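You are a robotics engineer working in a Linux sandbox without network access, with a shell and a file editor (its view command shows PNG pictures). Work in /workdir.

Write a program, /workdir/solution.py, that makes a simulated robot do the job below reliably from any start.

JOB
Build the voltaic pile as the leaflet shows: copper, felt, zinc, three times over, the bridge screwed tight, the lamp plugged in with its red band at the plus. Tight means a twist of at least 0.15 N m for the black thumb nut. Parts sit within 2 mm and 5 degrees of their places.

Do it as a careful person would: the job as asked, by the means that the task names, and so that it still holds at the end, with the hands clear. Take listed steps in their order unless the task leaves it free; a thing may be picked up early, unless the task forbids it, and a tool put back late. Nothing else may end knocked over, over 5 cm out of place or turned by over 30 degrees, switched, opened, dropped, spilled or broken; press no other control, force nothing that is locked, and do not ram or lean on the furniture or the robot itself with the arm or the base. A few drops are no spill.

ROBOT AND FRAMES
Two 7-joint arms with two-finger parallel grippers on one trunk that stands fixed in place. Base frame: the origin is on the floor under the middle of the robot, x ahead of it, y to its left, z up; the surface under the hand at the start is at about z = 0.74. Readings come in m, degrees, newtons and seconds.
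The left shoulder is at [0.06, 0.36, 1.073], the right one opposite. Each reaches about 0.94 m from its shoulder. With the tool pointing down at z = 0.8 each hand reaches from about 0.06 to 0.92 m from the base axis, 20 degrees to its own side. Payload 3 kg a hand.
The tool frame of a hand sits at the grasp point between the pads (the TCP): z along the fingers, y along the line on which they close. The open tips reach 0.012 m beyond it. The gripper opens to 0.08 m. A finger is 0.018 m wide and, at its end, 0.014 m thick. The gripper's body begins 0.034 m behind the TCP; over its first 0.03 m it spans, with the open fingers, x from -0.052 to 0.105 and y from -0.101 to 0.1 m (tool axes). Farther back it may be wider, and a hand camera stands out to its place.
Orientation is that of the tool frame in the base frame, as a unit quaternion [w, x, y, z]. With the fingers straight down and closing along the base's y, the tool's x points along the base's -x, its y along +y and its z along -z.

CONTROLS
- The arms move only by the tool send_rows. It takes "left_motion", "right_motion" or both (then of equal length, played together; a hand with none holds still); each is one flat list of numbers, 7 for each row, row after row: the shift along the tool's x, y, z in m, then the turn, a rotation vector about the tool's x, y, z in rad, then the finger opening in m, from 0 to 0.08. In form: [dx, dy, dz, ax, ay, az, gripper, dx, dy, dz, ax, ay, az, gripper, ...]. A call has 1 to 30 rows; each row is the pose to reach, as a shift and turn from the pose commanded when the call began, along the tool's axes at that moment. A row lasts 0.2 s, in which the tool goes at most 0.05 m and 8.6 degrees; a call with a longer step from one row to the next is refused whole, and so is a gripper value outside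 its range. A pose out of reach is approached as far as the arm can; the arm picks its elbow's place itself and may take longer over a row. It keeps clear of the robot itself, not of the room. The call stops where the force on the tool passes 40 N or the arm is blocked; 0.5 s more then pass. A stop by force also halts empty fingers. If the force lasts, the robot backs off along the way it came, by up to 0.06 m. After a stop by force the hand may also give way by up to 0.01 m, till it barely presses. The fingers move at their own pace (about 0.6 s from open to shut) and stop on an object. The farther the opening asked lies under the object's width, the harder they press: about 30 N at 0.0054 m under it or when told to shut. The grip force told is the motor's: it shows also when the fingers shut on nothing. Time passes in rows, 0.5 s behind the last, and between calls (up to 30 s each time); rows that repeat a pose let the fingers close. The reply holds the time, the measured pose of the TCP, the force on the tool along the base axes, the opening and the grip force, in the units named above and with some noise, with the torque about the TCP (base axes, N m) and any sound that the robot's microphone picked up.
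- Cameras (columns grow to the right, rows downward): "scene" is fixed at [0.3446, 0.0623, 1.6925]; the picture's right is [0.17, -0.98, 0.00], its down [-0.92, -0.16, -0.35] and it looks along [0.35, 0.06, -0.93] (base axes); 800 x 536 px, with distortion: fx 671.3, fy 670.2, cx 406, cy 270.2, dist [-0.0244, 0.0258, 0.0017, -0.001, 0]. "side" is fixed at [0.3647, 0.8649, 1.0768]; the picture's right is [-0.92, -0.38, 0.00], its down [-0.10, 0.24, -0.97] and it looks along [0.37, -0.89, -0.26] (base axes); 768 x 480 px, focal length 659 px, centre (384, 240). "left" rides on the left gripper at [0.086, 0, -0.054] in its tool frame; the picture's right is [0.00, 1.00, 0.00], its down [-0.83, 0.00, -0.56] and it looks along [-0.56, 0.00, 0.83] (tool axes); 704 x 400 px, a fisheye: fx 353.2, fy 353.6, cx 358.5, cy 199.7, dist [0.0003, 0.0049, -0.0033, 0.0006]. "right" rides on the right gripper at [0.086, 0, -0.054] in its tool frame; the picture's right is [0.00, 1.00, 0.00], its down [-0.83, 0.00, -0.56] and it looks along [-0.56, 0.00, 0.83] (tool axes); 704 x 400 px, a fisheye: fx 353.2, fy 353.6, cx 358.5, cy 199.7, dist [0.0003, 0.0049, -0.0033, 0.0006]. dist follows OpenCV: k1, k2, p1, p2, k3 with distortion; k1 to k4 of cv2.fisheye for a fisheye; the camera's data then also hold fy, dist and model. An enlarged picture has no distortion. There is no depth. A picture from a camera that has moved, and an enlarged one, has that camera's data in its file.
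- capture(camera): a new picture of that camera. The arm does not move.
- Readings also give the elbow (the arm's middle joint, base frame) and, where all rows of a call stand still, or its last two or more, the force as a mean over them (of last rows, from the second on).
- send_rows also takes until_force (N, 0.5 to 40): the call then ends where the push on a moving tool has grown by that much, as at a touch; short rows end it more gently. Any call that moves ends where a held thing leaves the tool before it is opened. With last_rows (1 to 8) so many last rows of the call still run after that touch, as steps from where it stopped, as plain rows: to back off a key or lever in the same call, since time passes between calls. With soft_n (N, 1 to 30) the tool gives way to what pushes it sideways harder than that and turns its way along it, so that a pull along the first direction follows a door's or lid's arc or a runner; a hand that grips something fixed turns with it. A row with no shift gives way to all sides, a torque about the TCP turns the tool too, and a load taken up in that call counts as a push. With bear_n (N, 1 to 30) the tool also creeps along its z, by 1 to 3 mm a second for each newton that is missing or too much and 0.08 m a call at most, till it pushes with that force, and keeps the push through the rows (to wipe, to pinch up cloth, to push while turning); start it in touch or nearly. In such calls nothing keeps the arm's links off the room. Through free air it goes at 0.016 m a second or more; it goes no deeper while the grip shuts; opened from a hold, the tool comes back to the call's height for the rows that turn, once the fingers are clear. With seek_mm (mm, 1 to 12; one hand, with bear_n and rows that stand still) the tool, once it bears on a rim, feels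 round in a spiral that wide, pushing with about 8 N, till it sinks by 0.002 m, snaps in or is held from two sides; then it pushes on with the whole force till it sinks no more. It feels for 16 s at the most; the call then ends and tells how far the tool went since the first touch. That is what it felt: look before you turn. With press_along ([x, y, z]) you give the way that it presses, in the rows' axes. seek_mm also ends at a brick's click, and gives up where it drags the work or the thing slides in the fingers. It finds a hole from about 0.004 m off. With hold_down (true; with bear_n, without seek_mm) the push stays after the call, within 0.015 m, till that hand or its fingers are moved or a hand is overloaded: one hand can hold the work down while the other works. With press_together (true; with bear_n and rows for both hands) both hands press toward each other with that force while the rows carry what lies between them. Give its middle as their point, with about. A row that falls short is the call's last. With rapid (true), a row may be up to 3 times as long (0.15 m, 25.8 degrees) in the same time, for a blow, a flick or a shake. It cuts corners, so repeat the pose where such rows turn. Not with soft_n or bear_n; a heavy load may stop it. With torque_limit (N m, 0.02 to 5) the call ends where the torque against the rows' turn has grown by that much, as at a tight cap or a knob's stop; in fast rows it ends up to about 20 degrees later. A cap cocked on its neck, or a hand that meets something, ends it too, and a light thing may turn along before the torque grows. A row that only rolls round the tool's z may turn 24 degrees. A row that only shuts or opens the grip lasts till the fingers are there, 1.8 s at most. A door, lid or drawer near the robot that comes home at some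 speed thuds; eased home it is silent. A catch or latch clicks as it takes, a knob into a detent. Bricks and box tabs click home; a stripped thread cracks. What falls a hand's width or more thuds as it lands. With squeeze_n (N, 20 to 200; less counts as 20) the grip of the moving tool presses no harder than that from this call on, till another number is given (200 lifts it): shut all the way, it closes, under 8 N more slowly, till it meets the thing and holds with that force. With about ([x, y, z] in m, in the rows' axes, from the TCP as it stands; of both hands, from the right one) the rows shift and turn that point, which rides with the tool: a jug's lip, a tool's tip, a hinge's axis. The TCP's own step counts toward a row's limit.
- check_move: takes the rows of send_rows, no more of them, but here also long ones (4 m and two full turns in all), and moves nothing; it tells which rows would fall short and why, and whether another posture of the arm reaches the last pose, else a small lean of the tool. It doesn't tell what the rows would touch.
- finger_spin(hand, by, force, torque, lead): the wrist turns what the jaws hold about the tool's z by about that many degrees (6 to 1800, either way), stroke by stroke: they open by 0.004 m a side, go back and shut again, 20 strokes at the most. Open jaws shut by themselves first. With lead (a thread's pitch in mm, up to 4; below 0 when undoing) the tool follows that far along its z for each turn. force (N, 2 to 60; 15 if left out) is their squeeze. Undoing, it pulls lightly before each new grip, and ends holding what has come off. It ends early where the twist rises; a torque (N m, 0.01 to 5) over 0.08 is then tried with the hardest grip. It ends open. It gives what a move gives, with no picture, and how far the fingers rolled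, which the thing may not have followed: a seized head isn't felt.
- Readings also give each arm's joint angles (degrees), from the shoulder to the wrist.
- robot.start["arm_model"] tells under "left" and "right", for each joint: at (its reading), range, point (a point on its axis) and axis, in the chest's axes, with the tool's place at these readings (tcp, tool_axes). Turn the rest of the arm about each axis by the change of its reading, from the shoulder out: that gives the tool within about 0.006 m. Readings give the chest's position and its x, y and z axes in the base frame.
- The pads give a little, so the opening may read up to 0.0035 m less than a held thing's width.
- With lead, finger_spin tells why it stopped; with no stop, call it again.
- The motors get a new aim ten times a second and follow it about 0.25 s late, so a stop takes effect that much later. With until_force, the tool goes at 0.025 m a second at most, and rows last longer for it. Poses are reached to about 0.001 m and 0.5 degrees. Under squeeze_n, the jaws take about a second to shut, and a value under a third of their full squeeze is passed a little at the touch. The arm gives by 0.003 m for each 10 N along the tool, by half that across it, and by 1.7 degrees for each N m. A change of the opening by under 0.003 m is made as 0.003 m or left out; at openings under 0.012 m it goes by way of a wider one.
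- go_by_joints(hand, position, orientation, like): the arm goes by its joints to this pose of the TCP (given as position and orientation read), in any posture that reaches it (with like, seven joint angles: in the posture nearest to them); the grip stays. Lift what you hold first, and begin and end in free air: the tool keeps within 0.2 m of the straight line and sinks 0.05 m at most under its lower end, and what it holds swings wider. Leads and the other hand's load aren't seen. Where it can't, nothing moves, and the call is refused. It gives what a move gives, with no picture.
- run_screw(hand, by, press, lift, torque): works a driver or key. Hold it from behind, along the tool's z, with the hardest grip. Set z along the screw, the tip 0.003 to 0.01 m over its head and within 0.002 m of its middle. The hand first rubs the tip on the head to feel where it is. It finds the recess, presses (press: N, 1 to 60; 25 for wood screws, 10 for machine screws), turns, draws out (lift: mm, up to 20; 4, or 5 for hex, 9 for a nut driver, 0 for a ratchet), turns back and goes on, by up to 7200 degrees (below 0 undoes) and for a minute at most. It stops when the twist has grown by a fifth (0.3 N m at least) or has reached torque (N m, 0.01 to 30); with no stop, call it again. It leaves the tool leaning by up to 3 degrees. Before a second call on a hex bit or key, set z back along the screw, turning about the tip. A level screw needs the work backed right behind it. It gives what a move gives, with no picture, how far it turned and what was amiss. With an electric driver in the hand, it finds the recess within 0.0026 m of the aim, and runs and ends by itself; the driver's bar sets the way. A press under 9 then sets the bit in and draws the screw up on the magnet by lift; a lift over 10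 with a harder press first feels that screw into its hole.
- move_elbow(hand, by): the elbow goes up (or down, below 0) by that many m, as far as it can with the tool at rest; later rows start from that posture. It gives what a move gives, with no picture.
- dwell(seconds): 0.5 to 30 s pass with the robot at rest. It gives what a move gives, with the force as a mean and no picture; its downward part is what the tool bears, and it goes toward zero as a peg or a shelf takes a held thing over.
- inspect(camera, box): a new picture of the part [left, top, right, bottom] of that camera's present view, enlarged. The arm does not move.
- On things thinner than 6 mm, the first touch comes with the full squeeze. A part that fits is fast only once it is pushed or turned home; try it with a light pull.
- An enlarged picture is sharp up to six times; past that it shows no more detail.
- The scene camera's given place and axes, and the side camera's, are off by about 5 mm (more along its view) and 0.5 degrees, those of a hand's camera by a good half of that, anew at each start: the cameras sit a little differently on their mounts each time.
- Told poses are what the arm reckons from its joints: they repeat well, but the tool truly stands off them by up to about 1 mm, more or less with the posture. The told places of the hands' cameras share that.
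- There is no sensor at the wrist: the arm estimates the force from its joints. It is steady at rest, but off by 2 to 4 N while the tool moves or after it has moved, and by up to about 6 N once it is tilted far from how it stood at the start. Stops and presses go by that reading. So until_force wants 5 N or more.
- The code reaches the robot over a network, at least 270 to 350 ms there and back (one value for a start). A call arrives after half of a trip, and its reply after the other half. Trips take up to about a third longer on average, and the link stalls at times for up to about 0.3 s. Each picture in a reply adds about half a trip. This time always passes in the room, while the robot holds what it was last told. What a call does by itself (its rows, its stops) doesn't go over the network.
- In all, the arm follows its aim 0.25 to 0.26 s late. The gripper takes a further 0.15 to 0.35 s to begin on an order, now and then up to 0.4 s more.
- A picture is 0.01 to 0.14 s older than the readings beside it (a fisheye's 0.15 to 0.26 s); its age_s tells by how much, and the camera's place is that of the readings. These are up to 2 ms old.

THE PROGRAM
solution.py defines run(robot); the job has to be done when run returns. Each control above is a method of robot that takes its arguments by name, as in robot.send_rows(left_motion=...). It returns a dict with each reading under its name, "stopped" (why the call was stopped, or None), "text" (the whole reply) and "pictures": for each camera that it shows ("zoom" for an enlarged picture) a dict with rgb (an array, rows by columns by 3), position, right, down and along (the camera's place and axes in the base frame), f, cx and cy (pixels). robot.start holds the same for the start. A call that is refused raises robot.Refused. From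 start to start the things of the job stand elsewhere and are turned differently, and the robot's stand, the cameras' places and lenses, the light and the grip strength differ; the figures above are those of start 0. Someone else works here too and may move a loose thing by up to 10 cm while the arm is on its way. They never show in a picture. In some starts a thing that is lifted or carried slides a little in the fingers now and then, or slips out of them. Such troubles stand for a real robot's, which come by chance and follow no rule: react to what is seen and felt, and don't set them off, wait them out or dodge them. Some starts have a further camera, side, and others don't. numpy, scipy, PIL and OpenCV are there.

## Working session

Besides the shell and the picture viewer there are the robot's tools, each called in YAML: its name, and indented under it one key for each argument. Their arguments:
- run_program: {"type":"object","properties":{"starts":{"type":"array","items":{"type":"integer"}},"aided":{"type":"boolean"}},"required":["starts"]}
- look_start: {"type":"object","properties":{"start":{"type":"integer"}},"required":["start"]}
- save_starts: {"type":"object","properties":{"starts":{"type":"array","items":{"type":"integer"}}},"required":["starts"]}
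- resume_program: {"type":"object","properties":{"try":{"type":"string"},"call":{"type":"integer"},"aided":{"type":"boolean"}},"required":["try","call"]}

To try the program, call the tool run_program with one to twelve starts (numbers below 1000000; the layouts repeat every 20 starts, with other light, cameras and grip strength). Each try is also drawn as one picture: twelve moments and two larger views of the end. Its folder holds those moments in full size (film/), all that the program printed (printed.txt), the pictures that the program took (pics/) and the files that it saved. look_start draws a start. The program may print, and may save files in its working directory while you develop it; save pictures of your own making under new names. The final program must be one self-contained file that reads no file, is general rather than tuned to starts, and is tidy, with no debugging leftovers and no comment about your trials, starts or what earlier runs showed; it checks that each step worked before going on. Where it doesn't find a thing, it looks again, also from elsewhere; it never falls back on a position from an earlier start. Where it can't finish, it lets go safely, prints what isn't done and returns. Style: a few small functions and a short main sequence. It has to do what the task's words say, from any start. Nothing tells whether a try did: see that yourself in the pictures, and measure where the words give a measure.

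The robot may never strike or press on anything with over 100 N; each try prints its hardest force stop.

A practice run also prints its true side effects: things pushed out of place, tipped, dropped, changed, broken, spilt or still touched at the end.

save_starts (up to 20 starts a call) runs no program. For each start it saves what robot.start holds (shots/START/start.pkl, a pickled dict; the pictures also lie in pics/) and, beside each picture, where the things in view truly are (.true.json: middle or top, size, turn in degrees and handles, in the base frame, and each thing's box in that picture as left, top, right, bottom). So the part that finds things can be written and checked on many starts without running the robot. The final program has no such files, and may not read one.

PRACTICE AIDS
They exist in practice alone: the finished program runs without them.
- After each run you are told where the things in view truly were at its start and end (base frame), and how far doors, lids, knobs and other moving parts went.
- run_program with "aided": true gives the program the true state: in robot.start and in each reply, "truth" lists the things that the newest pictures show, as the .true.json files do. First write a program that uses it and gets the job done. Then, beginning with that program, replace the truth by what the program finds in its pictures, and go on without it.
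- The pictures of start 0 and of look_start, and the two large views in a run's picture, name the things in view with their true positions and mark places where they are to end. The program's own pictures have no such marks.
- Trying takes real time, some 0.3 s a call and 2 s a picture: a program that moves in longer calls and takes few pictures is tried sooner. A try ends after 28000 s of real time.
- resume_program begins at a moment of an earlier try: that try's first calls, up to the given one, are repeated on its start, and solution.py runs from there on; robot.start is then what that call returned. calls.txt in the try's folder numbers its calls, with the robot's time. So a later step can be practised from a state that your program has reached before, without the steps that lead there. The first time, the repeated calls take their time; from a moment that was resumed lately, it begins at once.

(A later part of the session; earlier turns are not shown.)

View /workdir/runs/040_start118/film.png

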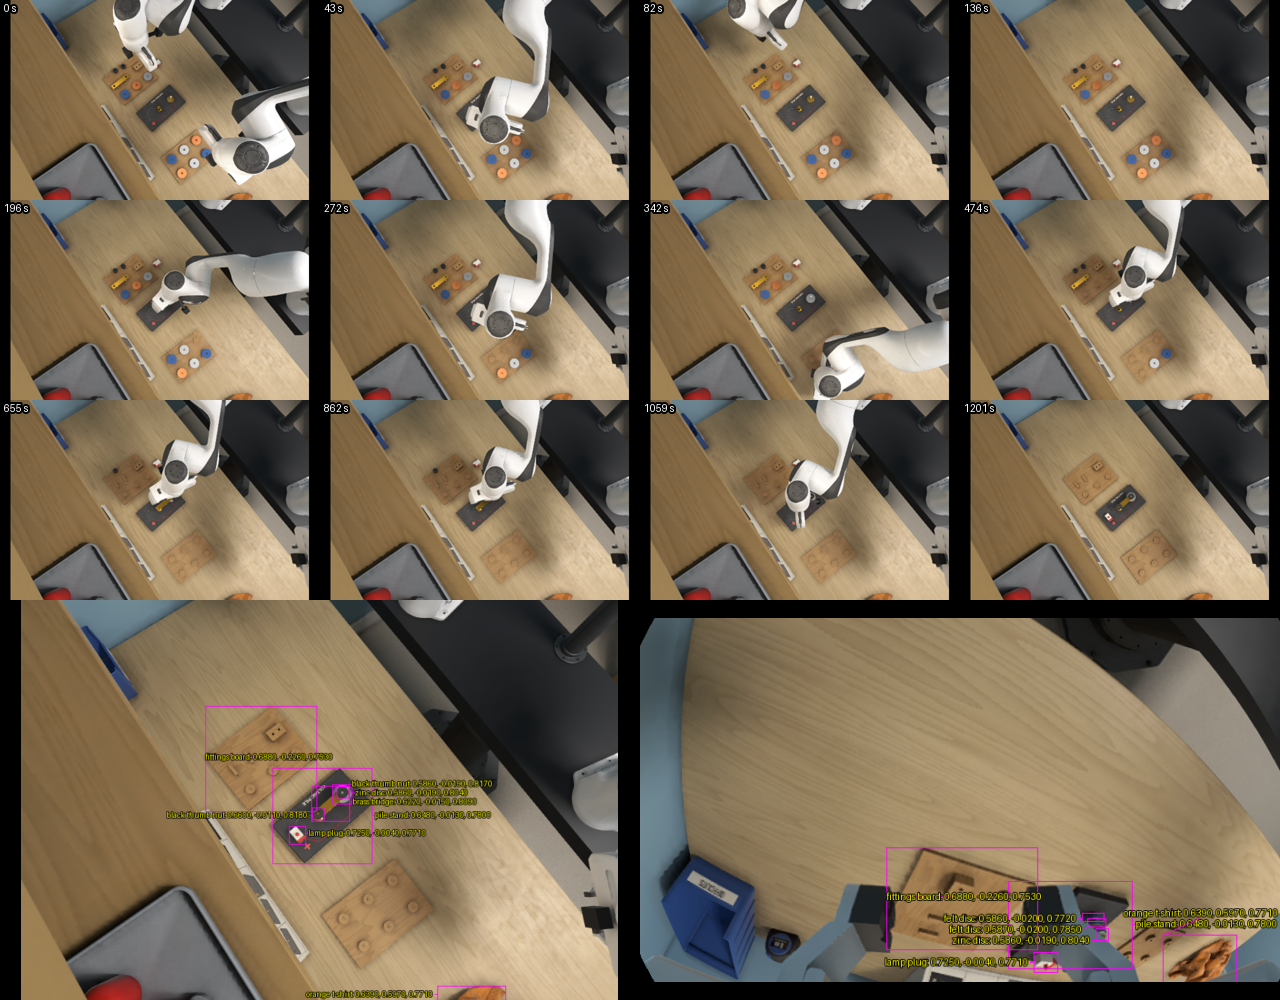

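run_program:
  starts: [103,105,106,107,108,109,110,119]

```text
start 103: the program ran to its end; ended at 1188 s after 374 calls; force stops 0; side effects: none; picture: runs/041_start103/film.png
truly, at the start (base frame, m): pile stand middle [0.658, 0.083, 0.78], turned 71.0 degrees; copper disc middle [0.752, 0.356, 0.759], turned -92.0 degrees; felt disc middle [0.608, 0.36, 0.76], turned -92.0 degrees; zinc disc middle [0.622, -0.127, 0.759], turned -86.0 degrees; copper disc middle [0.606, 0.284, 0.759], turned -92.0 degrees; felt disc middle [0.765, -0.117, 0.76], turned -86.0 degrees; zinc disc middle [0.678, 0.282, 0.759], turned -92.0 degrees; copper disc middle [0.693, -0.122, 0.759], turned -86.0 degrees; felt disc middle [0.75, 0.28, 0.76], turned -92.0 degrees; zinc disc middle [0.68, 0.358, 0.759], turned -92.0 degrees; brass bridge middle [0.748, -0.186, 0.759], turned 4.0 degrees; black thumb nut middle [0.767, -0.239, 0.755], turned -86.0 degrees; black thumb nut middle [0.649, -0.254, 0.755], turned 70.0 degrees; lamp plug middle [0.532, -0.215, 0.75], turned 119.0 degrees; disc board middle [0.679, 0.32, 0.75], turned -92.0 degrees; fittings board middle [0.697, -0.175, 0.753], turned -86.0 degrees
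truly, at the end (base frame, m): pile stand middle [0.658, 0.082, 0.78], turned 71.0 degrees; copper disc middle [0.638, 0.024, 0.781], turned -118.0 degrees; felt disc middle [0.638, 0.024, 0.8], turned -134.0 degrees; zinc disc middle [0.638, 0.024, 0.805], turned -74.0 degrees; copper disc middle [0.637, 0.024, 0.767], turned -125.0 degrees; felt disc middle [0.637, 0.024, 0.772], turned -59.0 degrees; zinc disc middle [0.637, 0.024, 0.791], turned -118.0 degrees; copper disc middle [0.638, 0.024, 0.795], turned -74.0 degrees; felt disc middle [0.638, 0.024, 0.786], turned -115.0 degrees; zinc disc middle [0.638, 0.024, 0.777], turned -126.0 degrees; brass bridge middle [0.649, 0.058, 0.809], turned 71.0 degrees; black thumb nut middle [0.637, 0.024, 0.818], turned 63.0 degrees; black thumb nut middle [0.662, 0.094, 0.818], turned -149.0 degrees; lamp plug middle [0.683, 0.156, 0.771], turned 71.0 degrees; orange t-shirt middle [0.639, 0.647, 0.771], its own corners (two of the hem, then the upper outer ends) [[0.671, 0.658, 0.749], [0.645, 0.665, 0.741], [0.581, 0.733, 0.741], [0.666, 0.547, 0.742]], the middle of its top edge [0.595, 0.63, 0.742], 21% lying open; disc board middle [0.679, 0.32, 0.75], turned -92.0 degrees
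The pile is built.

start 105: the program ran to its end; ended at 1186 s after 381 calls; force stops 0; side effects: none; picture: runs/041_start105/film.png
truly, at the start (base frame, m): pile stand middle [0.6, -0.015, 0.78], turned -20.0 degrees; copper disc middle [0.757, 0.238, 0.759], turned -90.0 degrees; felt disc middle [0.613, 0.238, 0.76], turned -90.0 degrees; zinc disc middle [0.613, -0.222, 0.759], turned -90.0 degrees; copper disc middle [0.613, 0.162, 0.759], turned -90.0 degrees; felt disc middle [0.757, -0.222, 0.76], turned -90.0 degrees; zinc disc middle [0.685, 0.162, 0.759], turned -90.0 degrees; copper disc middle [0.685, -0.222, 0.759], turned -90.0 degrees; felt disc middle [0.757, 0.162, 0.76], turned -90.0 degrees; zinc disc middle [0.685, 0.238, 0.759], turned -90.0 degrees; brass bridge middle [0.735, -0.29, 0.759], turned 0.0 degrees; black thumb nut middle [0.787, -0.35, 0.755], turned -112.0 degrees; black thumb nut middle [0.591, -0.351, 0.755], turned -30.0 degrees; lamp plug middle [0.535, -0.247, 0.75], turned 141.0 degrees; disc board middle [0.685, 0.2, 0.75], turned -90.0 degrees; fittings board middle [0.685, -0.275, 0.753], turned -90.0 degrees
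truly, at the end (base frame, m): pile stand middle [0.599, -0.015, 0.78], turned -20.0 degrees; copper disc middle [0.541, 0.006, 0.795], turned -127.0 degrees; felt disc middle [0.54, 0.005, 0.772], turned -111.0 degrees; zinc disc middle [0.541, 0.005, 0.777], turned -61.0 degrees; copper disc middle [0.541, 0.005, 0.781], turned -100.0 degrees; felt disc middle [0.541, 0.005, 0.786], turned -47.0 degrees; zinc disc middle [0.54, 0.005, 0.804], turned -102.0 degrees; copper disc middle [0.541, 0.005, 0.767], turned -65.0 degrees; felt disc middle [0.541, 0.005, 0.8], turned -124.0 degrees; zinc disc middle [0.541, 0.006, 0.791], turned -117.0 degrees; brass bridge middle [0.575, -0.007, 0.809], turned 160.0 degrees; black thumb nut middle [0.61, -0.02, 0.818], turned 79.0 degrees; black thumb nut middle [0.54, 0.006, 0.818], turned 72.0 degrees; lamp plug middle [0.672, -0.042, 0.771], turned -20.0 degrees; orange t-shirt middle [0.639, 0.547, 0.771], its own corners (two of the hem, then the upper outer ends) [[0.671, 0.558, 0.749], [0.645, 0.565, 0.741], [0.581, 0.633, 0.741], [0.666, 0.447, 0.742]], the middle of its top edge [0.595, 0.53, 0.742], 21% lying open; fittings board middle [0.685, -0.275, 0.753], turned -90.0 degrees
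The pile is built.

start 106: the program ran to its end; ended at 1174 s after 384 calls; force stops 0; side effects: none; picture: runs/041_start106/film.png
truly, at the start (base frame, m): pile stand middle [0.62, 0.088, 0.78], turned 59.0 degrees; copper disc middle [0.742, 0.363, 0.759], turned -93.0 degrees; felt disc middle [0.599, 0.37, 0.76], turned -93.0 degrees; zinc disc middle [0.613, -0.122, 0.759], turned -90.0 degrees; copper disc middle [0.595, 0.294, 0.759], turned -93.0 degrees; felt disc middle [0.757, -0.122, 0.76], turned -90.0 degrees; zinc disc middle [0.667, 0.291, 0.759], turned -93.0 degrees; copper disc middle [0.685, -0.122, 0.759], turned -90.0 degrees; felt disc middle [0.738, 0.287, 0.76], turned -93.0 degrees; zinc disc middle [0.671, 0.366, 0.759], turned -93.0 degrees; brass bridge middle [0.735, -0.19, 0.759], turned 0.0 degrees; black thumb nut middle [0.778, -0.251, 0.755], turned 91.0 degrees; black thumb nut middle [0.675, -0.244, 0.755], turned -90.0 degrees; lamp plug middle [0.535, -0.122, 0.75], turned 162.0 degrees; disc board middle [0.669, 0.328, 0.75], turned -93.0 degrees; fittings board middle [0.685, -0.175, 0.753], turned -90.0 degrees
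truly, at the end (base frame, m): pile stand middle [0.62, 0.088, 0.78], turned 59.0 degrees; copper disc middle [0.588, 0.034, 0.767], turned -127.0 degrees; felt disc middle [0.588, 0.035, 0.786], turned -126.0 degrees; zinc disc middle [0.588, 0.035, 0.791], turned -75.0 degrees; copper disc middle [0.588, 0.034, 0.781], turned -109.0 degrees; felt disc middle [0.588, 0.034, 0.772], turned -45.0 degrees; zinc disc middle [0.588, 0.035, 0.804], turned -123.0 degrees; copper disc middle [0.588, 0.034, 0.794], turned -86.0 degrees; felt disc middle [0.588, 0.034, 0.799], turned -118.0 degrees; zinc disc middle [0.588, 0.034, 0.777], turned -120.0 degrees; brass bridge middle [0.607, 0.066, 0.809], turned 60.0 degrees; black thumb nut middle [0.626, 0.098, 0.818], turned -59.0 degrees; black thumb nut middle [0.588, 0.034, 0.818], turned -22.0 degrees; lamp plug middle [0.66, 0.155, 0.771], turned 59.0 degrees; disc board middle [0.669, 0.328, 0.75], turned -93.0 degrees; orange t-shirt middle [0.639, 0.647, 0.771], its own corners (two of the hem, then the upper outer ends) [[0.671, 0.658, 0.749], [0.645, 0.665, 0.741], [0.581, 0.733, 0.741], [0.666, 0.547, 0.742]], the middle of its top edge [0.595, 0.63, 0.742], 21% lying open
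Step 11: the fingers didn't close well on the nut.
The pile is built.

start 107: the program ran to its end; ended at 1192 s after 382 calls; force stops 0; side effects: none; picture: runs/041_start107/film.png
truly, at the start (base frame, m): pile stand middle [0.746, -0.031, 0.78], turned 46.0 degrees; copper disc middle [0.794, 0.27, 0.759], turned -81.0 degrees; felt disc middle [0.652, 0.247, 0.76], turned -81.0 degrees; zinc disc middle [0.675, -0.223, 0.759], turned -94.0 degrees; copper disc middle [0.664, 0.172, 0.759], turned -81.0 degrees; felt disc middle [0.818, -0.233, 0.76], turned -94.0 degrees; zinc disc middle [0.735, 0.183, 0.759], turned -81.0 degrees; copper disc middle [0.746, -0.228, 0.759], turned -94.0 degrees; felt disc middle [0.806, 0.195, 0.76], turned -81.0 degrees; zinc disc middle [0.723, 0.258, 0.759], turned -81.0 degrees; brass bridge middle [0.792, -0.299, 0.759], turned -4.0 degrees; black thumb nut middle [0.778, -0.363, 0.755], turned 174.0 degrees; black thumb nut middle [0.728, -0.349, 0.755], turned -94.0 degrees; lamp plug middle [0.606, -0.344, 0.751], turned 180.0 degrees; disc board middle [0.729, 0.221, 0.75], turned -81.0 degrees; fittings board middle [0.743, -0.281, 0.753], turned -94.0 degrees
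truly, at the end (base frame, m): pile stand middle [0.714, -0.048, 0.78], turned 46.0 degrees; copper disc middle [0.671, -0.092, 0.78], turned -97.0 degrees; felt disc middle [0.671, -0.092, 0.772], turned -118.0 degrees; zinc disc middle [0.671, -0.092, 0.79], turned -78.0 degrees; copper disc middle [0.671, -0.093, 0.794], turned -111.0 degrees; felt disc middle [0.671, -0.093, 0.799], turned -67.0 degrees; zinc disc middle [0.671, -0.093, 0.777], turned -98.0 degrees; copper disc middle [0.671, -0.092, 0.767], turned -75.0 degrees; felt disc middle [0.671, -0.093, 0.785], turned -93.0 degrees; zinc disc middle [0.671, -0.092, 0.804], turned -124.0 degrees; brass bridge middle [0.696, -0.067, 0.809], turned 46.0 degrees; black thumb nut middle [0.722, -0.04, 0.818], turned 3.0 degrees; black thumb nut middle [0.671, -0.093, 0.817], turned -95.0 degrees; lamp plug middle [0.768, 0.008, 0.771], turned 46.0 degrees; orange t-shirt middle [0.689, 0.547, 0.771], its own corners (two of the hem, then the upper outer ends) [[0.721, 0.558, 0.749], [0.695, 0.565, 0.741], [0.631, 0.633, 0.741], [0.716, 0.447, 0.742]], the middle of its top edge [0.645, 0.53, 0.742], 21% lying open
Step 9: the part slipped out of the fingers.
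The pile is built.

start 108: the program ran to its end; ended at 1154 s after 374 calls; force stops 0; side effects: none; picture: runs/041_start108/film.png
truly, at the start (base frame, m): pile stand middle [0.643, 0.107, 0.78], turned -16.0 degrees; copper disc middle [0.687, 0.404, 0.759], turned -78.0 degrees; felt disc middle [0.546, 0.373, 0.76], turned -78.0 degrees; zinc disc middle [0.563, -0.072, 0.759], turned -90.0 degrees; copper disc middle [0.562, 0.299, 0.759], turned -78.0 degrees; felt disc middle [0.707, -0.072, 0.76], turned -90.0 degrees; zinc disc middle [0.632, 0.314, 0.759], turned -78.0 degrees; copper disc middle [0.635, -0.072, 0.759], turned -90.0 degrees; felt disc middle [0.703, 0.329, 0.76], turned -78.0 degrees; zinc disc middle [0.616, 0.389, 0.759], turned -78.0 degrees; brass bridge middle [0.685, -0.14, 0.759], turned 0.0 degrees; black thumb nut middle [0.683, -0.19, 0.755], turned -122.0 degrees; black thumb nut middle [0.625, -0.194, 0.755], turned -90.0 degrees; lamp plug middle [0.497, -0.091, 0.75], turned -159.0 degrees; disc board middle [0.624, 0.351, 0.75], turned -78.0 degrees; fittings board middle [0.635, -0.125, 0.753], turned -90.0 degrees
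truly, at the end (base frame, m): pile stand middle [0.642, 0.107, 0.78], turned -16.0 degrees; copper disc middle [0.583, 0.124, 0.795], turned -118.0 degrees; felt disc middle [0.583, 0.125, 0.772], turned -112.0 degrees; zinc disc middle [0.583, 0.124, 0.791], turned -68.0 degrees; copper disc middle [0.583, 0.124, 0.781], turned -98.0 degrees; felt disc middle [0.583, 0.125, 0.8], turned -47.0 degrees; zinc disc middle [0.583, 0.124, 0.804], turned -111.0 degrees; copper disc middle [0.583, 0.124, 0.767], turned -78.0 degrees; felt disc middle [0.583, 0.124, 0.786], turned -104.0 degrees; zinc disc middle [0.583, 0.124, 0.777], turned -107.0 degrees; brass bridge middle [0.618, 0.114, 0.809], turned 164.0 degrees; black thumb nut middle [0.654, 0.104, 0.818], turned 44.0 degrees; black thumb nut middle [0.583, 0.124, 0.818], turned 10.0 degrees; lamp plug middle [0.717, 0.085, 0.771], turned -16.0 degrees; disc board middle [0.624, 0.351, 0.75], turned -78.0 degrees; orange t-shirt middle [0.589, 0.697, 0.771], its own corners (two of the hem, then the upper outer ends) [[0.621, 0.708, 0.749], [0.595, 0.715, 0.741], [0.531, 0.783, 0.741], [0.616, 0.597, 0.742]], the middle of its top edge [0.545, 0.68, 0.742], 21% lying open
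The pile is built.

start 109: the program ran to its end; ended at 1306 s after 432 calls; force stops 0; side effects: none; picture: runs/041_start109/film.png
truly, at the start (base frame, m): pile stand middle [0.738, 0.151, 0.78], turned 144.0 degrees; copper disc middle [0.807, 0.463, 0.759], turned -87.0 degrees; felt disc middle [0.664, 0.455, 0.76], turned -87.0 degrees; zinc disc middle [0.663, -0.022, 0.759], turned -90.0 degrees; copper disc middle [0.668, 0.38, 0.759], turned -87.0 degrees; felt disc middle [0.807, -0.022, 0.76], turned -90.0 degrees; zinc disc middle [0.739, 0.383, 0.759], turned -87.0 degrees; copper disc middle [0.735, -0.022, 0.759], turned -90.0 degrees; felt disc middle [0.811, 0.387, 0.76], turned -87.0 degrees; zinc disc middle [0.735, 0.459, 0.759], turned -87.0 degrees; brass bridge middle [0.785, -0.09, 0.759], turned 0.0 degrees; black thumb nut middle [0.807, -0.129, 0.755], turned 17.0 degrees; black thumb nut middle [0.707, -0.111, 0.755], turned 12.0 degrees; lamp plug middle [0.581, -0.066, 0.75], turned -168.0 degrees; disc board middle [0.737, 0.421, 0.75], turned -87.0 degrees; fittings board middle [0.735, -0.075, 0.753], turned -90.0 degrees
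truly, at the end (base frame, m): pile stand middle [0.738, 0.152, 0.78], turned 144.0 degrees; copper disc middle [0.788, 0.115, 0.767], turned -115.0 degrees; felt disc middle [0.787, 0.115, 0.786], turned -113.0 degrees; zinc disc middle [0.787, 0.115, 0.777], turned -79.0 degrees; copper disc middle [0.788, 0.115, 0.781], turned -115.0 degrees; felt disc middle [0.787, 0.115, 0.799], turned -122.0 degrees; zinc disc middle [0.787, 0.115, 0.804], turned -115.0 degrees; copper disc middle [0.787, 0.115, 0.795], turned -75.0 degrees; felt disc middle [0.787, 0.115, 0.772], turned -110.0 degrees; zinc disc middle [0.787, 0.115, 0.791], turned -121.0 degrees; brass bridge middle [0.758, 0.137, 0.809], turned -36.0 degrees; black thumb nut middle [0.728, 0.159, 0.818], turned 132.0 degrees; black thumb nut middle [0.787, 0.115, 0.818], turned -174.0 degrees; lamp plug middle [0.675, 0.198, 0.771], turned 144.0 degrees; disc board middle [0.737, 0.421, 0.75], turned -87.0 degrees
The pile is built.

start 110: the program ran to its end; ended at 1523 s after 532 calls; force stops 0; side effects: none; picture: runs/041_start110/film.png
truly, at the start (base frame, m): pile stand middle [0.688, 0.154, 0.78], turned 138.0 degrees; copper disc middle [0.813, 0.442, 0.759], turned -96.0 degrees; felt disc middle [0.67, 0.458, 0.76], turned -96.0 degrees; zinc disc middle [0.663, -0.022, 0.759], turned -90.0 degrees; copper disc middle [0.661, 0.382, 0.759], turned -96.0 degrees; felt disc middle [0.807, -0.022, 0.76], turned -90.0 degrees; zinc disc middle [0.733, 0.375, 0.759], turned -96.0 degrees; copper disc middle [0.735, -0.022, 0.759], turned -90.0 degrees; felt disc middle [0.805, 0.367, 0.76], turned -96.0 degrees; zinc disc middle [0.741, 0.45, 0.759], turned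 -96.0 degrees; brass bridge middle [0.785, -0.09, 0.759], turned 0.0 degrees; black thumb nut middle [0.772, -0.151, 0.755], turned 29.0 degrees; black thumb nut middle [0.831, -0.139, 0.755], turned 109.0 degrees; lamp plug middle [0.612, -0.097, 0.755], turned 180.0 degrees; fittings board middle [0.735, -0.075, 0.753], turned -90.0 degrees; disc board middle [0.737, 0.412, 0.75], turned -96.0 degrees
truly, at the end (base frame, m): pile stand middle [0.687, 0.154, 0.78], turned 138.0 degrees; copper disc middle [0.733, 0.113, 0.767], turned -137.0 degrees; felt disc middle [0.733, 0.113, 0.772], turned -128.0 degrees; zinc disc middle [0.734, 0.113, 0.777], turned -79.0 degrees; copper disc middle [0.732, 0.113, 0.781], turned -124.0 degrees; felt disc middle [0.733, 0.113, 0.8], turned -68.0 degrees; zinc disc middle [0.733, 0.113, 0.804], turned -122.0 degrees; copper disc middle [0.733, 0.113, 0.795], turned -86.0 degrees; felt disc middle [0.733, 0.113, 0.786], turned -126.0 degrees; zinc disc middle [0.733, 0.114, 0.791], turned -137.0 degrees; brass bridge middle [0.706, 0.138, 0.809], turned 138.0 degrees; black thumb nut middle [0.733, 0.113, 0.818], turned 51.0 degrees; black thumb nut middle [0.678, 0.162, 0.818], turned -30.0 degrees; lamp plug middle [0.629, 0.207, 0.771], turned 138.0 degrees; disc board middle [0.737, 0.412, 0.75], turned -96.0 degrees
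Step 1: the part slipped out of the fingers.
Step 10: the part slipped out of the fingers.
Step 11: the nut is no longer where it was.
Step 11: the part slipped out of the fingers.
The pile is built.

start 119: the program ran to its end; ended at 1210 s after 384 calls; force stops 0; side effects: none; picture: runs/041_start119/film.png
truly, at the start (base frame, m): pile stand middle [0.64, 0.113, 0.78], turned 5.0 degrees; copper disc middle [0.715, 0.36, 0.759], turned -97.0 degrees; felt disc middle [0.572, 0.378, 0.76], turned -97.0 degrees; zinc disc middle [0.544, -0.129, 0.759], turned -86.0 degrees; copper disc middle [0.562, 0.303, 0.759], turned -97.0 degrees; felt disc middle [0.688, -0.118, 0.76], turned -86.0 degrees; zinc disc middle [0.634, 0.294, 0.759], turned -97.0 degrees; copper disc middle [0.616, -0.124, 0.759], turned -86.0 degrees; felt disc middle [0.705, 0.285, 0.76], turned -97.0 degrees; zinc disc middle [0.643, 0.369, 0.759], turned -97.0 degrees; brass bridge middle [0.671, -0.188, 0.759], turned 4.0 degrees; black thumb nut middle [0.667, -0.25, 0.755], turned 79.0 degrees; black thumb nut middle [0.616, -0.246, 0.755], turned -86.0 degrees; lamp plug middle [0.504, -0.221, 0.756], turned -176.0 degrees; fittings board middle [0.62, -0.176, 0.753], turned -86.0 degrees; disc board middle [0.638, 0.332, 0.75], turned -97.0 degrees
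truly, at the end (base frame, m): pile stand middle [0.639, 0.113, 0.78], turned 5.0 degrees; copper disc middle [0.577, 0.108, 0.781], turned -121.0 degrees; felt disc middle [0.577, 0.108, 0.772], turned -128.0 degrees; zinc disc middle [0.577, 0.108, 0.79], turned -63.0 degrees; copper disc middle [0.577, 0.108, 0.767], turned -116.0 degrees; felt disc middle [0.577, 0.107, 0.799], turned -74.0 degrees; zinc disc middle [0.577, 0.108, 0.804], turned -109.0 degrees; copper disc middle [0.577, 0.108, 0.794], turned -64.0 degrees; felt disc middle [0.577, 0.107, 0.786], turned -108.0 degrees; zinc disc middle [0.577, 0.108, 0.777], turned -123.0 degrees; brass bridge middle [0.613, 0.111, 0.809], turned 5.0 degrees; black thumb nut middle [0.651, 0.114, 0.818], turned -120.0 degrees; black thumb nut middle [0.577, 0.108, 0.818], turned -21.0 degrees; lamp plug middle [0.717, 0.12, 0.771], turned 5.0 degrees; orange t-shirt middle [0.589, 0.647, 0.771], its own corners (two of the hem, then the upper outer ends) [[0.621, 0.658, 0.749], [0.595, 0.665, 0.741], [0.531, 0.733, 0.741], [0.616, 0.547, 0.742]], the middle of its top edge [0.545, 0.63, 0.742], 21% lying open; disc board middle [0.638, 0.332, 0.75], turned -97.0 degrees
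The pile is built.
```

```bash
cd /workdir; python3 dev/summ.py 041 170
```

```text
## 041_start103 [374 1187s] cpu 88.784149338 minE -464
   5 felt [166 374s] fit is_seated felt [637.1 25.6 782.9] y70.8 t3.7 q0.53 p0.89 d [-0.4 1.2 0.5 -3.6 0.7 0. ]
   13 plug [314 1045s] STOP plug table [470. 30.3 759. ] y-90.1 t179.9
   13 plug [333 1092s] STOP plug holder [ 631.8 -203.9 785.9] y94.1 t140.0
   13 plug [351 1130s] fit pick_up plug [ 630. -198.6 765.4] y-85.8 t0.0 q0.53 p0.84 d [-1.4 -1. -0.2 0. -0. 0.1]
   13 plug [368 1174s] fit is_seated plug [683.1 155.7 759.9] y70.9 t0.3 q0.42 p0.55 d [-0.1 -0.5 -0.2 -0.1 0.3 0. ]
   spins 
## 041_start105 [381 1186s] cpu 82.23686349399999 minE -434
   1 copper [95 200s] fit is_seated copper [542. 6.3 763.7] y-20.1 t0.3 q0.53 p0.88 d [ 0.1 0.7 -0.8 -0.2 -0.2 0. ]
   2 felt [112 237s] L thread<slip_on [542.1 5.5 830.6] F [0.6, 1.5, 2.0] o 35.5 42.0 {'until_force': 10} stopped in row 4 (left hand): FORCE; the commanded pose now li E228
   2 felt [113 244s] L press<thread [541.5 6.6 785.2] F [2.2, 0.7, 1.6] o 35.3 41.6 {'bear_n': 6, 'seek_mm': 2} stopped in row 3 (left hand): it sank and bears again, or is held fr
   3 zinc [132 284s] R thread<slip_on [542.1 5.8 820.1] F [-0.3, 0.8, -1.0] o 42.6 41.8 {'until_force': 10} stopped in row 7 (right hand): FORCE; the commanded pose now l E-259
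   3 zinc [133 304s] R press<thread [540.6 4.2 786.2] F [7.1, 5.4, 3.9] o 42.6 42.0 {'bear_n': 6, 'seek_mm': 2} E-254
   3 zinc [136 308s] fit is_seated zinc [541.2 5.1 773.7] y-20.1 t0.3 q0.52 p0.99 d [-0.7 -0.5 -0.8 -0.2 0.1 -0. ]
   10 bridg [250 544s] fit pick_up bridge [ 735.2 -290.7 756.4] y0.2 t0.0 q0.86 p1.00 d [ 0.3 -1. 8.4 -0. 0. 0. ]
   10 bridg [265 575s] R thread<slip_on [577.7 -6.9 828.4] F [0.1, 1.1, 0.4] o 21.2 42.1 {'until_force': 10} stopped in row 4 (right hand): FORCE; the commanded pose now l E-262
   10 bridg [266 581s] R press<thread [574.9 -6.8 815.8] F [-0.3, 1.2, 1.2] o 21.2 41.6 {'bear_n': 6, 'seek_mm': 2} stopped in row 3 (right hand): it sank and bears again, or is held
   10 bridg [269 584s] fit is_seated bridge [573.9 -7.2 804.2] y-20.3 t1.4 q0.78 p0.86 d [-2.2 0.6 -2.3 0.2 1.4 -0.6]
   13 plug [329 1069s] STOP plug table [410. 30.2 759.6] y-90.0 t179.7
   13 plug [348 1115s] STOP plug holder [ 617.2 -301.2 786.1] y90.3 t139.8
   13 plug [372 1164s] fit check_stand stand [598.9 -17.1 760. ] y-19.6 t0.0 q0.54 p0.77 d [-0.3 -0.4 -0. 0. 0. -0.2]
   spins 
## 041_start106 [384 1174s] cpu 86.045717746 minE -466
   11 nut [263 568s] PRINT Step 11: the fingers didn't close well on the nut.
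   13 plug [327 1043s] STOP plug table [410. 29.3 759.2] y-89.9 t179.7
   13 plug [331 1052s] fit check_load plug [409.9 17.7 795.9] y-89.9 t89.3 q0.72 p0.90 d [-0.2 -0.7 -3.5 0.5 0.5 -0.1]
   13 plug [347 1090s] STOP plug holder [ 618. -199.7 785.7] y89.5 t140.1
   spins 
## 041_start107 [382 1192s] cpu 75.65262454500001 minE -506
    [24 43s] fit find_stand stand [744.8 -31. 752.7] y46.1 t0.3 q0.78 p0.86 d [ 3.5 0.9 -7.3 -0.3 -0.1 0.8]
    [71 162s] R travel<draw_nearer [754.8 -24.3 868.5] F [0.6, 0.7, 0.6] o 32.4 0.1 E-244
    [73 164s] R travel<draw_nearer [754.6 -21.9 841.9] F [0.9, 0.9, 1.1] o 32.4 0.0 E-242
    [74 168s] R draw_nearer<run [754. -23. 791.9] F [1.0, 0.9, 1.9] o 32.4 0.1 {'until_force': 8} E-239
    [75 170s] R grip<draw_nearer [753.3 -22. 791.9] F [-0.8, 1.6, 2.0] o 13.9 32.9 E-239
    [76 173s] R draw_nearer<run [721.3 -39.6 791.8] F [5.9, 4.0, 1.2] o 13.9 33.1 {'until_force': 25} E-251
    [77 175s] R grip<draw_nearer [721.3 -39.6 791.8] F [2.1, 1.1, 1.1] o 31.9 0.2 E-251
    [78 177s] R draw_nearer<run [719.6 -40.4 866.9] F [-0.1, -0.7, 0.9] o 31.9 0.2 E-259
   2 felt [112 250s] L thread<slip_on [671.4 -93.1 830.1] F [0.1, -0.7, -0.8] o 36.0 31.1 {'until_force': 10} stopped in row 5 (left hand): FORCE; the commanded pose now li E202
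   2 felt [113 253s] L press<thread [671.1 -92.6 823.3] F [1.3, 1.1, -0.9] o 36.0 31.1 {'bear_n': 6, 'seek_mm': 2} stopped in row 3 (left hand): it sank and bears again, or is held
   9 zinc [235 519s] L travel<hover [708.3 161.2 857.7] F [0.0, 0.9, -1.9] o 0.0 16.4 stopped in row 4 (left hand): the held thing left the tool; E298
   9 zinc [237 523s] PRINT Step 9: the part slipped out of the fingers.
   9 zinc [256 565s] L press<thread [671.2 -92. 815.1] F [0.0, 0.0, 1.7] o 42.5 33.2 {'bear_n': 6, 'seek_mm': 2} stopped in row 3 (left hand): it sank and bears again, or is held f
   10 bridg [263 579s] fit pick_up bridge [ 792.1 -299.7 756.4] y-3.8 t0.0 q0.94 p1.00 d [-2. -1.3 7.1 1.1 3.6 0.4]
   13 plug [338 1099s] STOP plug holder [ 673.4 -303.4 785. ] y86.1 t130.0
   13 plug [377 1181s] fit is_seated plug [767.8 7.7 759.3] y46.2 t0.5 q0.41 p0.50 d [-0.3 0.1 -0.8 0.2 0.5 0.1]
   spins 
## 041_start108 [374 1154s] cpu 82.187234144 minE -492
   3 zinc [117 253s] fit pick_up zinc [616.4 388.7 756.5] y-0.2 t0.0 q0.95 p0.98 d [ 1.8 -0.3 -1.9 -8.9 -21.5 -2. ]
   7 copper [208 445s] fit is_seated copper [583.1 124.7 792.1] y-16.4 t0.6 q0.53 p0.89 d [-0. -0.4 -0.4 0.6 0.4 -0. ]
   10 bridg [248 532s] fit pick_up bridge [ 686.1 -140. 756.4] y0.2 t0.0 q0.89 p1.00 d [ 1.6 0. 8.4 -0. 0. 0.1]
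   10 bridg [266 569s] fit is_seated bridge [617.6 114.9 804.2] y-16.0 t0.2 q0.86 p0.98 d [-1.9 0.9 -2.3 -0. 0.2 0.2]
   13 plug [323 1037s] STOP plug table [410.1 239.7 762. ] y120.0 t179.7
   13 plug [335 1063s] fit pick_up plug [407.1 251. 750.4] y120.6 t90.0 q0.53 p0.76 d [ 3.2 1.5 -0.1 -0. 0. 0.5]
   13 plug [339 1077s] STOP plug holder [ 567.7 -134.9 785.2] y90.4 t119.9
   13 plug [347 1089s] fit check_holder holder [ 574.1 -151. 766.6] y90.4 t0.1 q0.37 p0.00 d [ 6.3 -6. 1.4 -0.1 -0. 0.2]
   13 plug [372 1147s] fit is_seated plug [718. 85. 759.6] y-16.4 t0.1 q0.42 p0.60 d [-0.1 0.5 -0.4 -0.1 0.1 -0.2]
   spins 
## 041_start109 [432 1306s] cpu 83.59121798999999 minE -447
    [6 9s] fit find_stand stand [736.1 151.6 755.4] y143.6 t0.4 q0.97 p0.87 d [ 1.9 1. -4.6 -0. 0.4 -1. ]
    [23 40s] fit find_stand stand [738.6 152.3 757.1] y143.9 t0.2 q0.98 p0.87 d [ 1.4 2.5 -2.9 -0.1 -0.1 0. ]
   5 felt [160 342s] fit is_seated felt [787. 115.4 783.6] y143.4 t3.8 q0.53 p0.89 d [-0.8 1.3 1.1 -3.6 -1.1 -0. ]
   8 felt [205 435s] fit check_load felt [788.1 112.7 858.8] y-66.0 t0.1 q0.41 p0.78 d [ 1.2 -2.5 -0.5 0. 0. -0. ]
   8 felt [212 445s] L thread<slip_on [787.5 115.9 828.6] F [-0.5, 1.9, 0.2] o 35.3 44.1 {'until_force': 10} stopped in row 5 (left hand): FORCE; the commanded pose now li E338
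   8 felt [213 449s] L press<thread [787.3 116.5 821.6] F [0.6, 1.6, 0.2] o 35.4 43.3 {'bear_n': 6, 'seek_mm': 2} stopped in row 3 (left hand): it sank and bears again, or is held 
   11 nut [274 582s] STOP nut table [470. 30. 756.] y90.0 t179.8
   12 nut [316 855s] STOP nut table [470. 31. 755.] y90.0 t170.2
   13 plug [357 1131s] STOP plug table [470. 30.1 759.7] y-90.1 t179.8
   13 plug [375 1177s] STOP plug holder [666.3 -99. 785.9] y89.8 t140.3
   13 plug [393 1213s] fit pick_up plug [666.5 -95.7 765.5] y-96.5 t0.0 q0.64 p0.91 d [ 0.7 -2.2 0.4 0. -0. -6.1]
   13 plug [399 1230s] STOP plug holder [665.7 -93.5 788.4] y179.5 t179.9
   13 plug [405 1244s] fit check_load plug [664.3 -93.9 816.6] y89.7 t0.2 q0.52 p0.72 d [-0.5 0.4 -0.2 -0. -0. -0. ]
   13 plug [423 1285s] fit check_stand stand [737.7 151. 760. ] y143.6 t0.1 q0.54 p0.75 d [-0.3 0.5 0. 0. 0. 0. ]
   spins 
## 041_start110 [532 1523s] cpu 118.488083605 minE -406
   1 copper [82 182s] L travel<hover [661.5 381.4 853.5] F [0.3, -0.4, 1.1] o 31.6 0.2 stopped in row 5 (left hand): the held thing left the tool; E362
   1 copper [84 186s] PRINT Step 1: the part slipped out of the fingers.
   2 felt [116 257s] fit check_load felt [733.3 113.5 855.3] y-72.9 t3.8 q0.90 p0.86 d [-0.7 1.4 -2.6 3.2 1.5 -1.1]
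   2 felt [120 265s] L thread<slip_on [736.1 110.5 835.7] F [0.5, -0.8, 1.2] o 35.9 33.9 {'until_force': 10} stopped in row 5 (left hand): FORCE; the commanded pose now li E280
   2 felt [121 270s] L press<thread [734.2 111.7 827.9] F [0.7, -0.1, 1.5] o 35.9 33.8 {'bear_n': 6, 'seek_mm': 2} stopped in row 3 (left hand): it sank and bears again, or is held
   5 felt [175 381s] L thread<slip_on [735. 111.5 830.5] F [-0.3, 0.4, 1.9] o 36.3 30.0 {'until_force': 10} stopped in row 3 (left hand): FORCE; the commanded pose now li E275
   5 felt [176 386s] L press<thread [734.3 112.2 796.3] F [0.5, 1.1, 3.1] o 36.3 30.0 {'bear_n': 6, 'seek_mm': 2} stopped in row 3 (left hand): it sank and bears again, or is held 
   8 felt [229 497s] R thread<slip_on [734.3 111.8 829.1] F [0.2, -2.5, -1.2] o 36.3 31.0 {'until_force': 10} stopped in row 5 (right hand): FORCE; the commanded pose now l E-197
   8 felt [230 500s] R press<thread [733.9 111.9 822.3] F [0.1, -3.9, -1.5] o 36.3 30.7 {'bear_n': 6, 'seek_mm': 2} stopped in row 3 (right hand): it sank and bears again, or is he
   10 bridg [258 560s] L close_on<pick_up [780.3 -91.3 785.8] F [0.5, -0.5, -0.8] o 0.0 27.5 stopped in row 5 (left hand): the held thing left the tool; E194
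   10 bridg [260 564s] PRINT Step 10: the part slipped out of the fingers.
   10 bridg [273 597s] STOP bridge table [470. 30.2 753. ] y89.9 t179.9
   10 bridg [292 643s] fit check_load bridge [708.4 134.1 857. ] y137.9 t0.6 q0.82 p1.00 d [ 1.7 -2. -1.6 0.4 0.4 -0.1]
   10 bridg [296 650s] L thread<slip_on [706. 138.1 834.4] F [0.8, 0.5, 1.2] o 21.1 35.1 {'until_force': 10} stopped in row 6 (left hand): FORCE; the commanded pose now li E270
   10 bridg [297 654s] L press<thread [707. 137.6 824.5] F [0.2, 0.6, 3.2] o 21.1 35.2 {'bear_n': 6, 'seek_mm': 2} stopped in row 3 (left hand): it sank and bears again, or is held f
   11 nut [304 669s] fit pick_up nut [ 772.2 -150.5 748. ] y-5.3 t0.0 q0.00 p0.00 d [0. 0. 0. 0. 0. 0.]
   11 nut [304 669s] PRINT Step 11: the nut is no longer where it was.
   11 nut [315 695s] STOP nut table [470. 29.9 754.8] y90.0 t179.7
   11 nut [317 701s] R travel<hover [470.3 30.6 854.7] F [-0.5, -0.7, -0.5] o 0.0 23.9 stopped in row 14 (right hand): the held thing left the tool; thud E-255
   11 nut [319 705s] PRINT Step 11: the part slipped out of the fingers.
   11 nut [328 728s] fit pick_up nut [433.2 39. 754. ] y-2.1 t180.0 q0.64 p0.88 d [ -0.1 -2.2 14. -10.5 -179.7 -0. ]
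   11 nut [335 744s] fit pick_up nut [433.6 40.4 762. ] y-3.1 t180.0 q0.65 p0.95 d [ 0.4 1.4 8. -0. 0. 0. ]
   11 nut [341 759s] STOP nut table [472.9 24.9 758.7] y119.9 t150.0
   11 nut [348 771s] fit check_load nut [473.2 25.3 800.2] y120.2 t96.4 q0.41 p0.81 d [-0.9 2.9 -1. 3.4 1.5 0.1]
   11 nut [348 771s] fit check_load nut [472.8 25.8 800.5] y120.0 t100.1 q0.33 p0.82 d [-0.4 0.5 0.3 -0. -0. -0.1]
   11 nut [348 771s] STOP nut table [474.3 21.3 759.8] y119.9 t143.7
   11 nut [350 774s] fit check_load nut [474. 22.8 802.2] y118.6 t95.9 q0.47 p0.73 d [-0.6 0.4 0.4 -4.7 -3.4 -1.7]
   11 nut [350 774s] fit check_load nut [474.1 22.7 802.1] y120.2 t90.2 q0.35 p0.77 d [ 0. -0.1 -0.1 -0.1 -0.1 -0.1]
   11 nut [350 774s] STOP nut table [474.7 21.4 759.4] y121.5 t147.9
   11 nut [352 778s] fit check_load nut [475. 21.4 802. ] y119.7 t101.7 q0.47 p0.80 d [ 0.1 -0.4 0.1 -1.7 -0.6 -0.2]
   11 nut [352 778s] fit check_load nut [475.1 21.1 802. ] y119.9 t100.0 q0.41 p0.80 d [ 0.1 -0.2 -0.1 -0. -0. 0. ]
   11 nut [365 808s] STOP nut table [470.3 29.5 756.9] y120.0 t150.1
   12 nut [409 1083s] STOP nut table [470. 28.7 755.6] y90.0 t170.1
   13 plug [453 1342s] STOP plug table [469.6 29.6 768.1] y-150.0 t179.6
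   13 plug [474 1394s] STOP plug holder [667.5 -98.9 785.3] y89.5 t140.0
   13 plug [499 1447s] STOP plug holder [666.8 -93.4 788. ] y179.2 t179.7
   spins 
## 041_start119 [384 1210s] cpu 101.896283397 minE -434
   7 copper [208 456s] L thread<slip_on [579. 107.9 820.8] F [-0.8, 0.0, 0.9] o 42.8 37.5 {'until_force': 10} stopped in row 6 (left hand): FORCE; the commanded pose now li E273
   7 copper [209 475s] L press<thread [577.5 108.6 804.2] F [3.2, -2.7, 5.0] o 42.8 36.8 {'bear_n': 6, 'seek_mm': 2} E274
   13 plug [326 1075s] STOP plug table [ 410. -180.1 768.1] y-60.3 t179.7
   13 plug [344 1120s] STOP plug holder [ 554.6 -207. 785.6] y94.7 t139.9
   spins 
```

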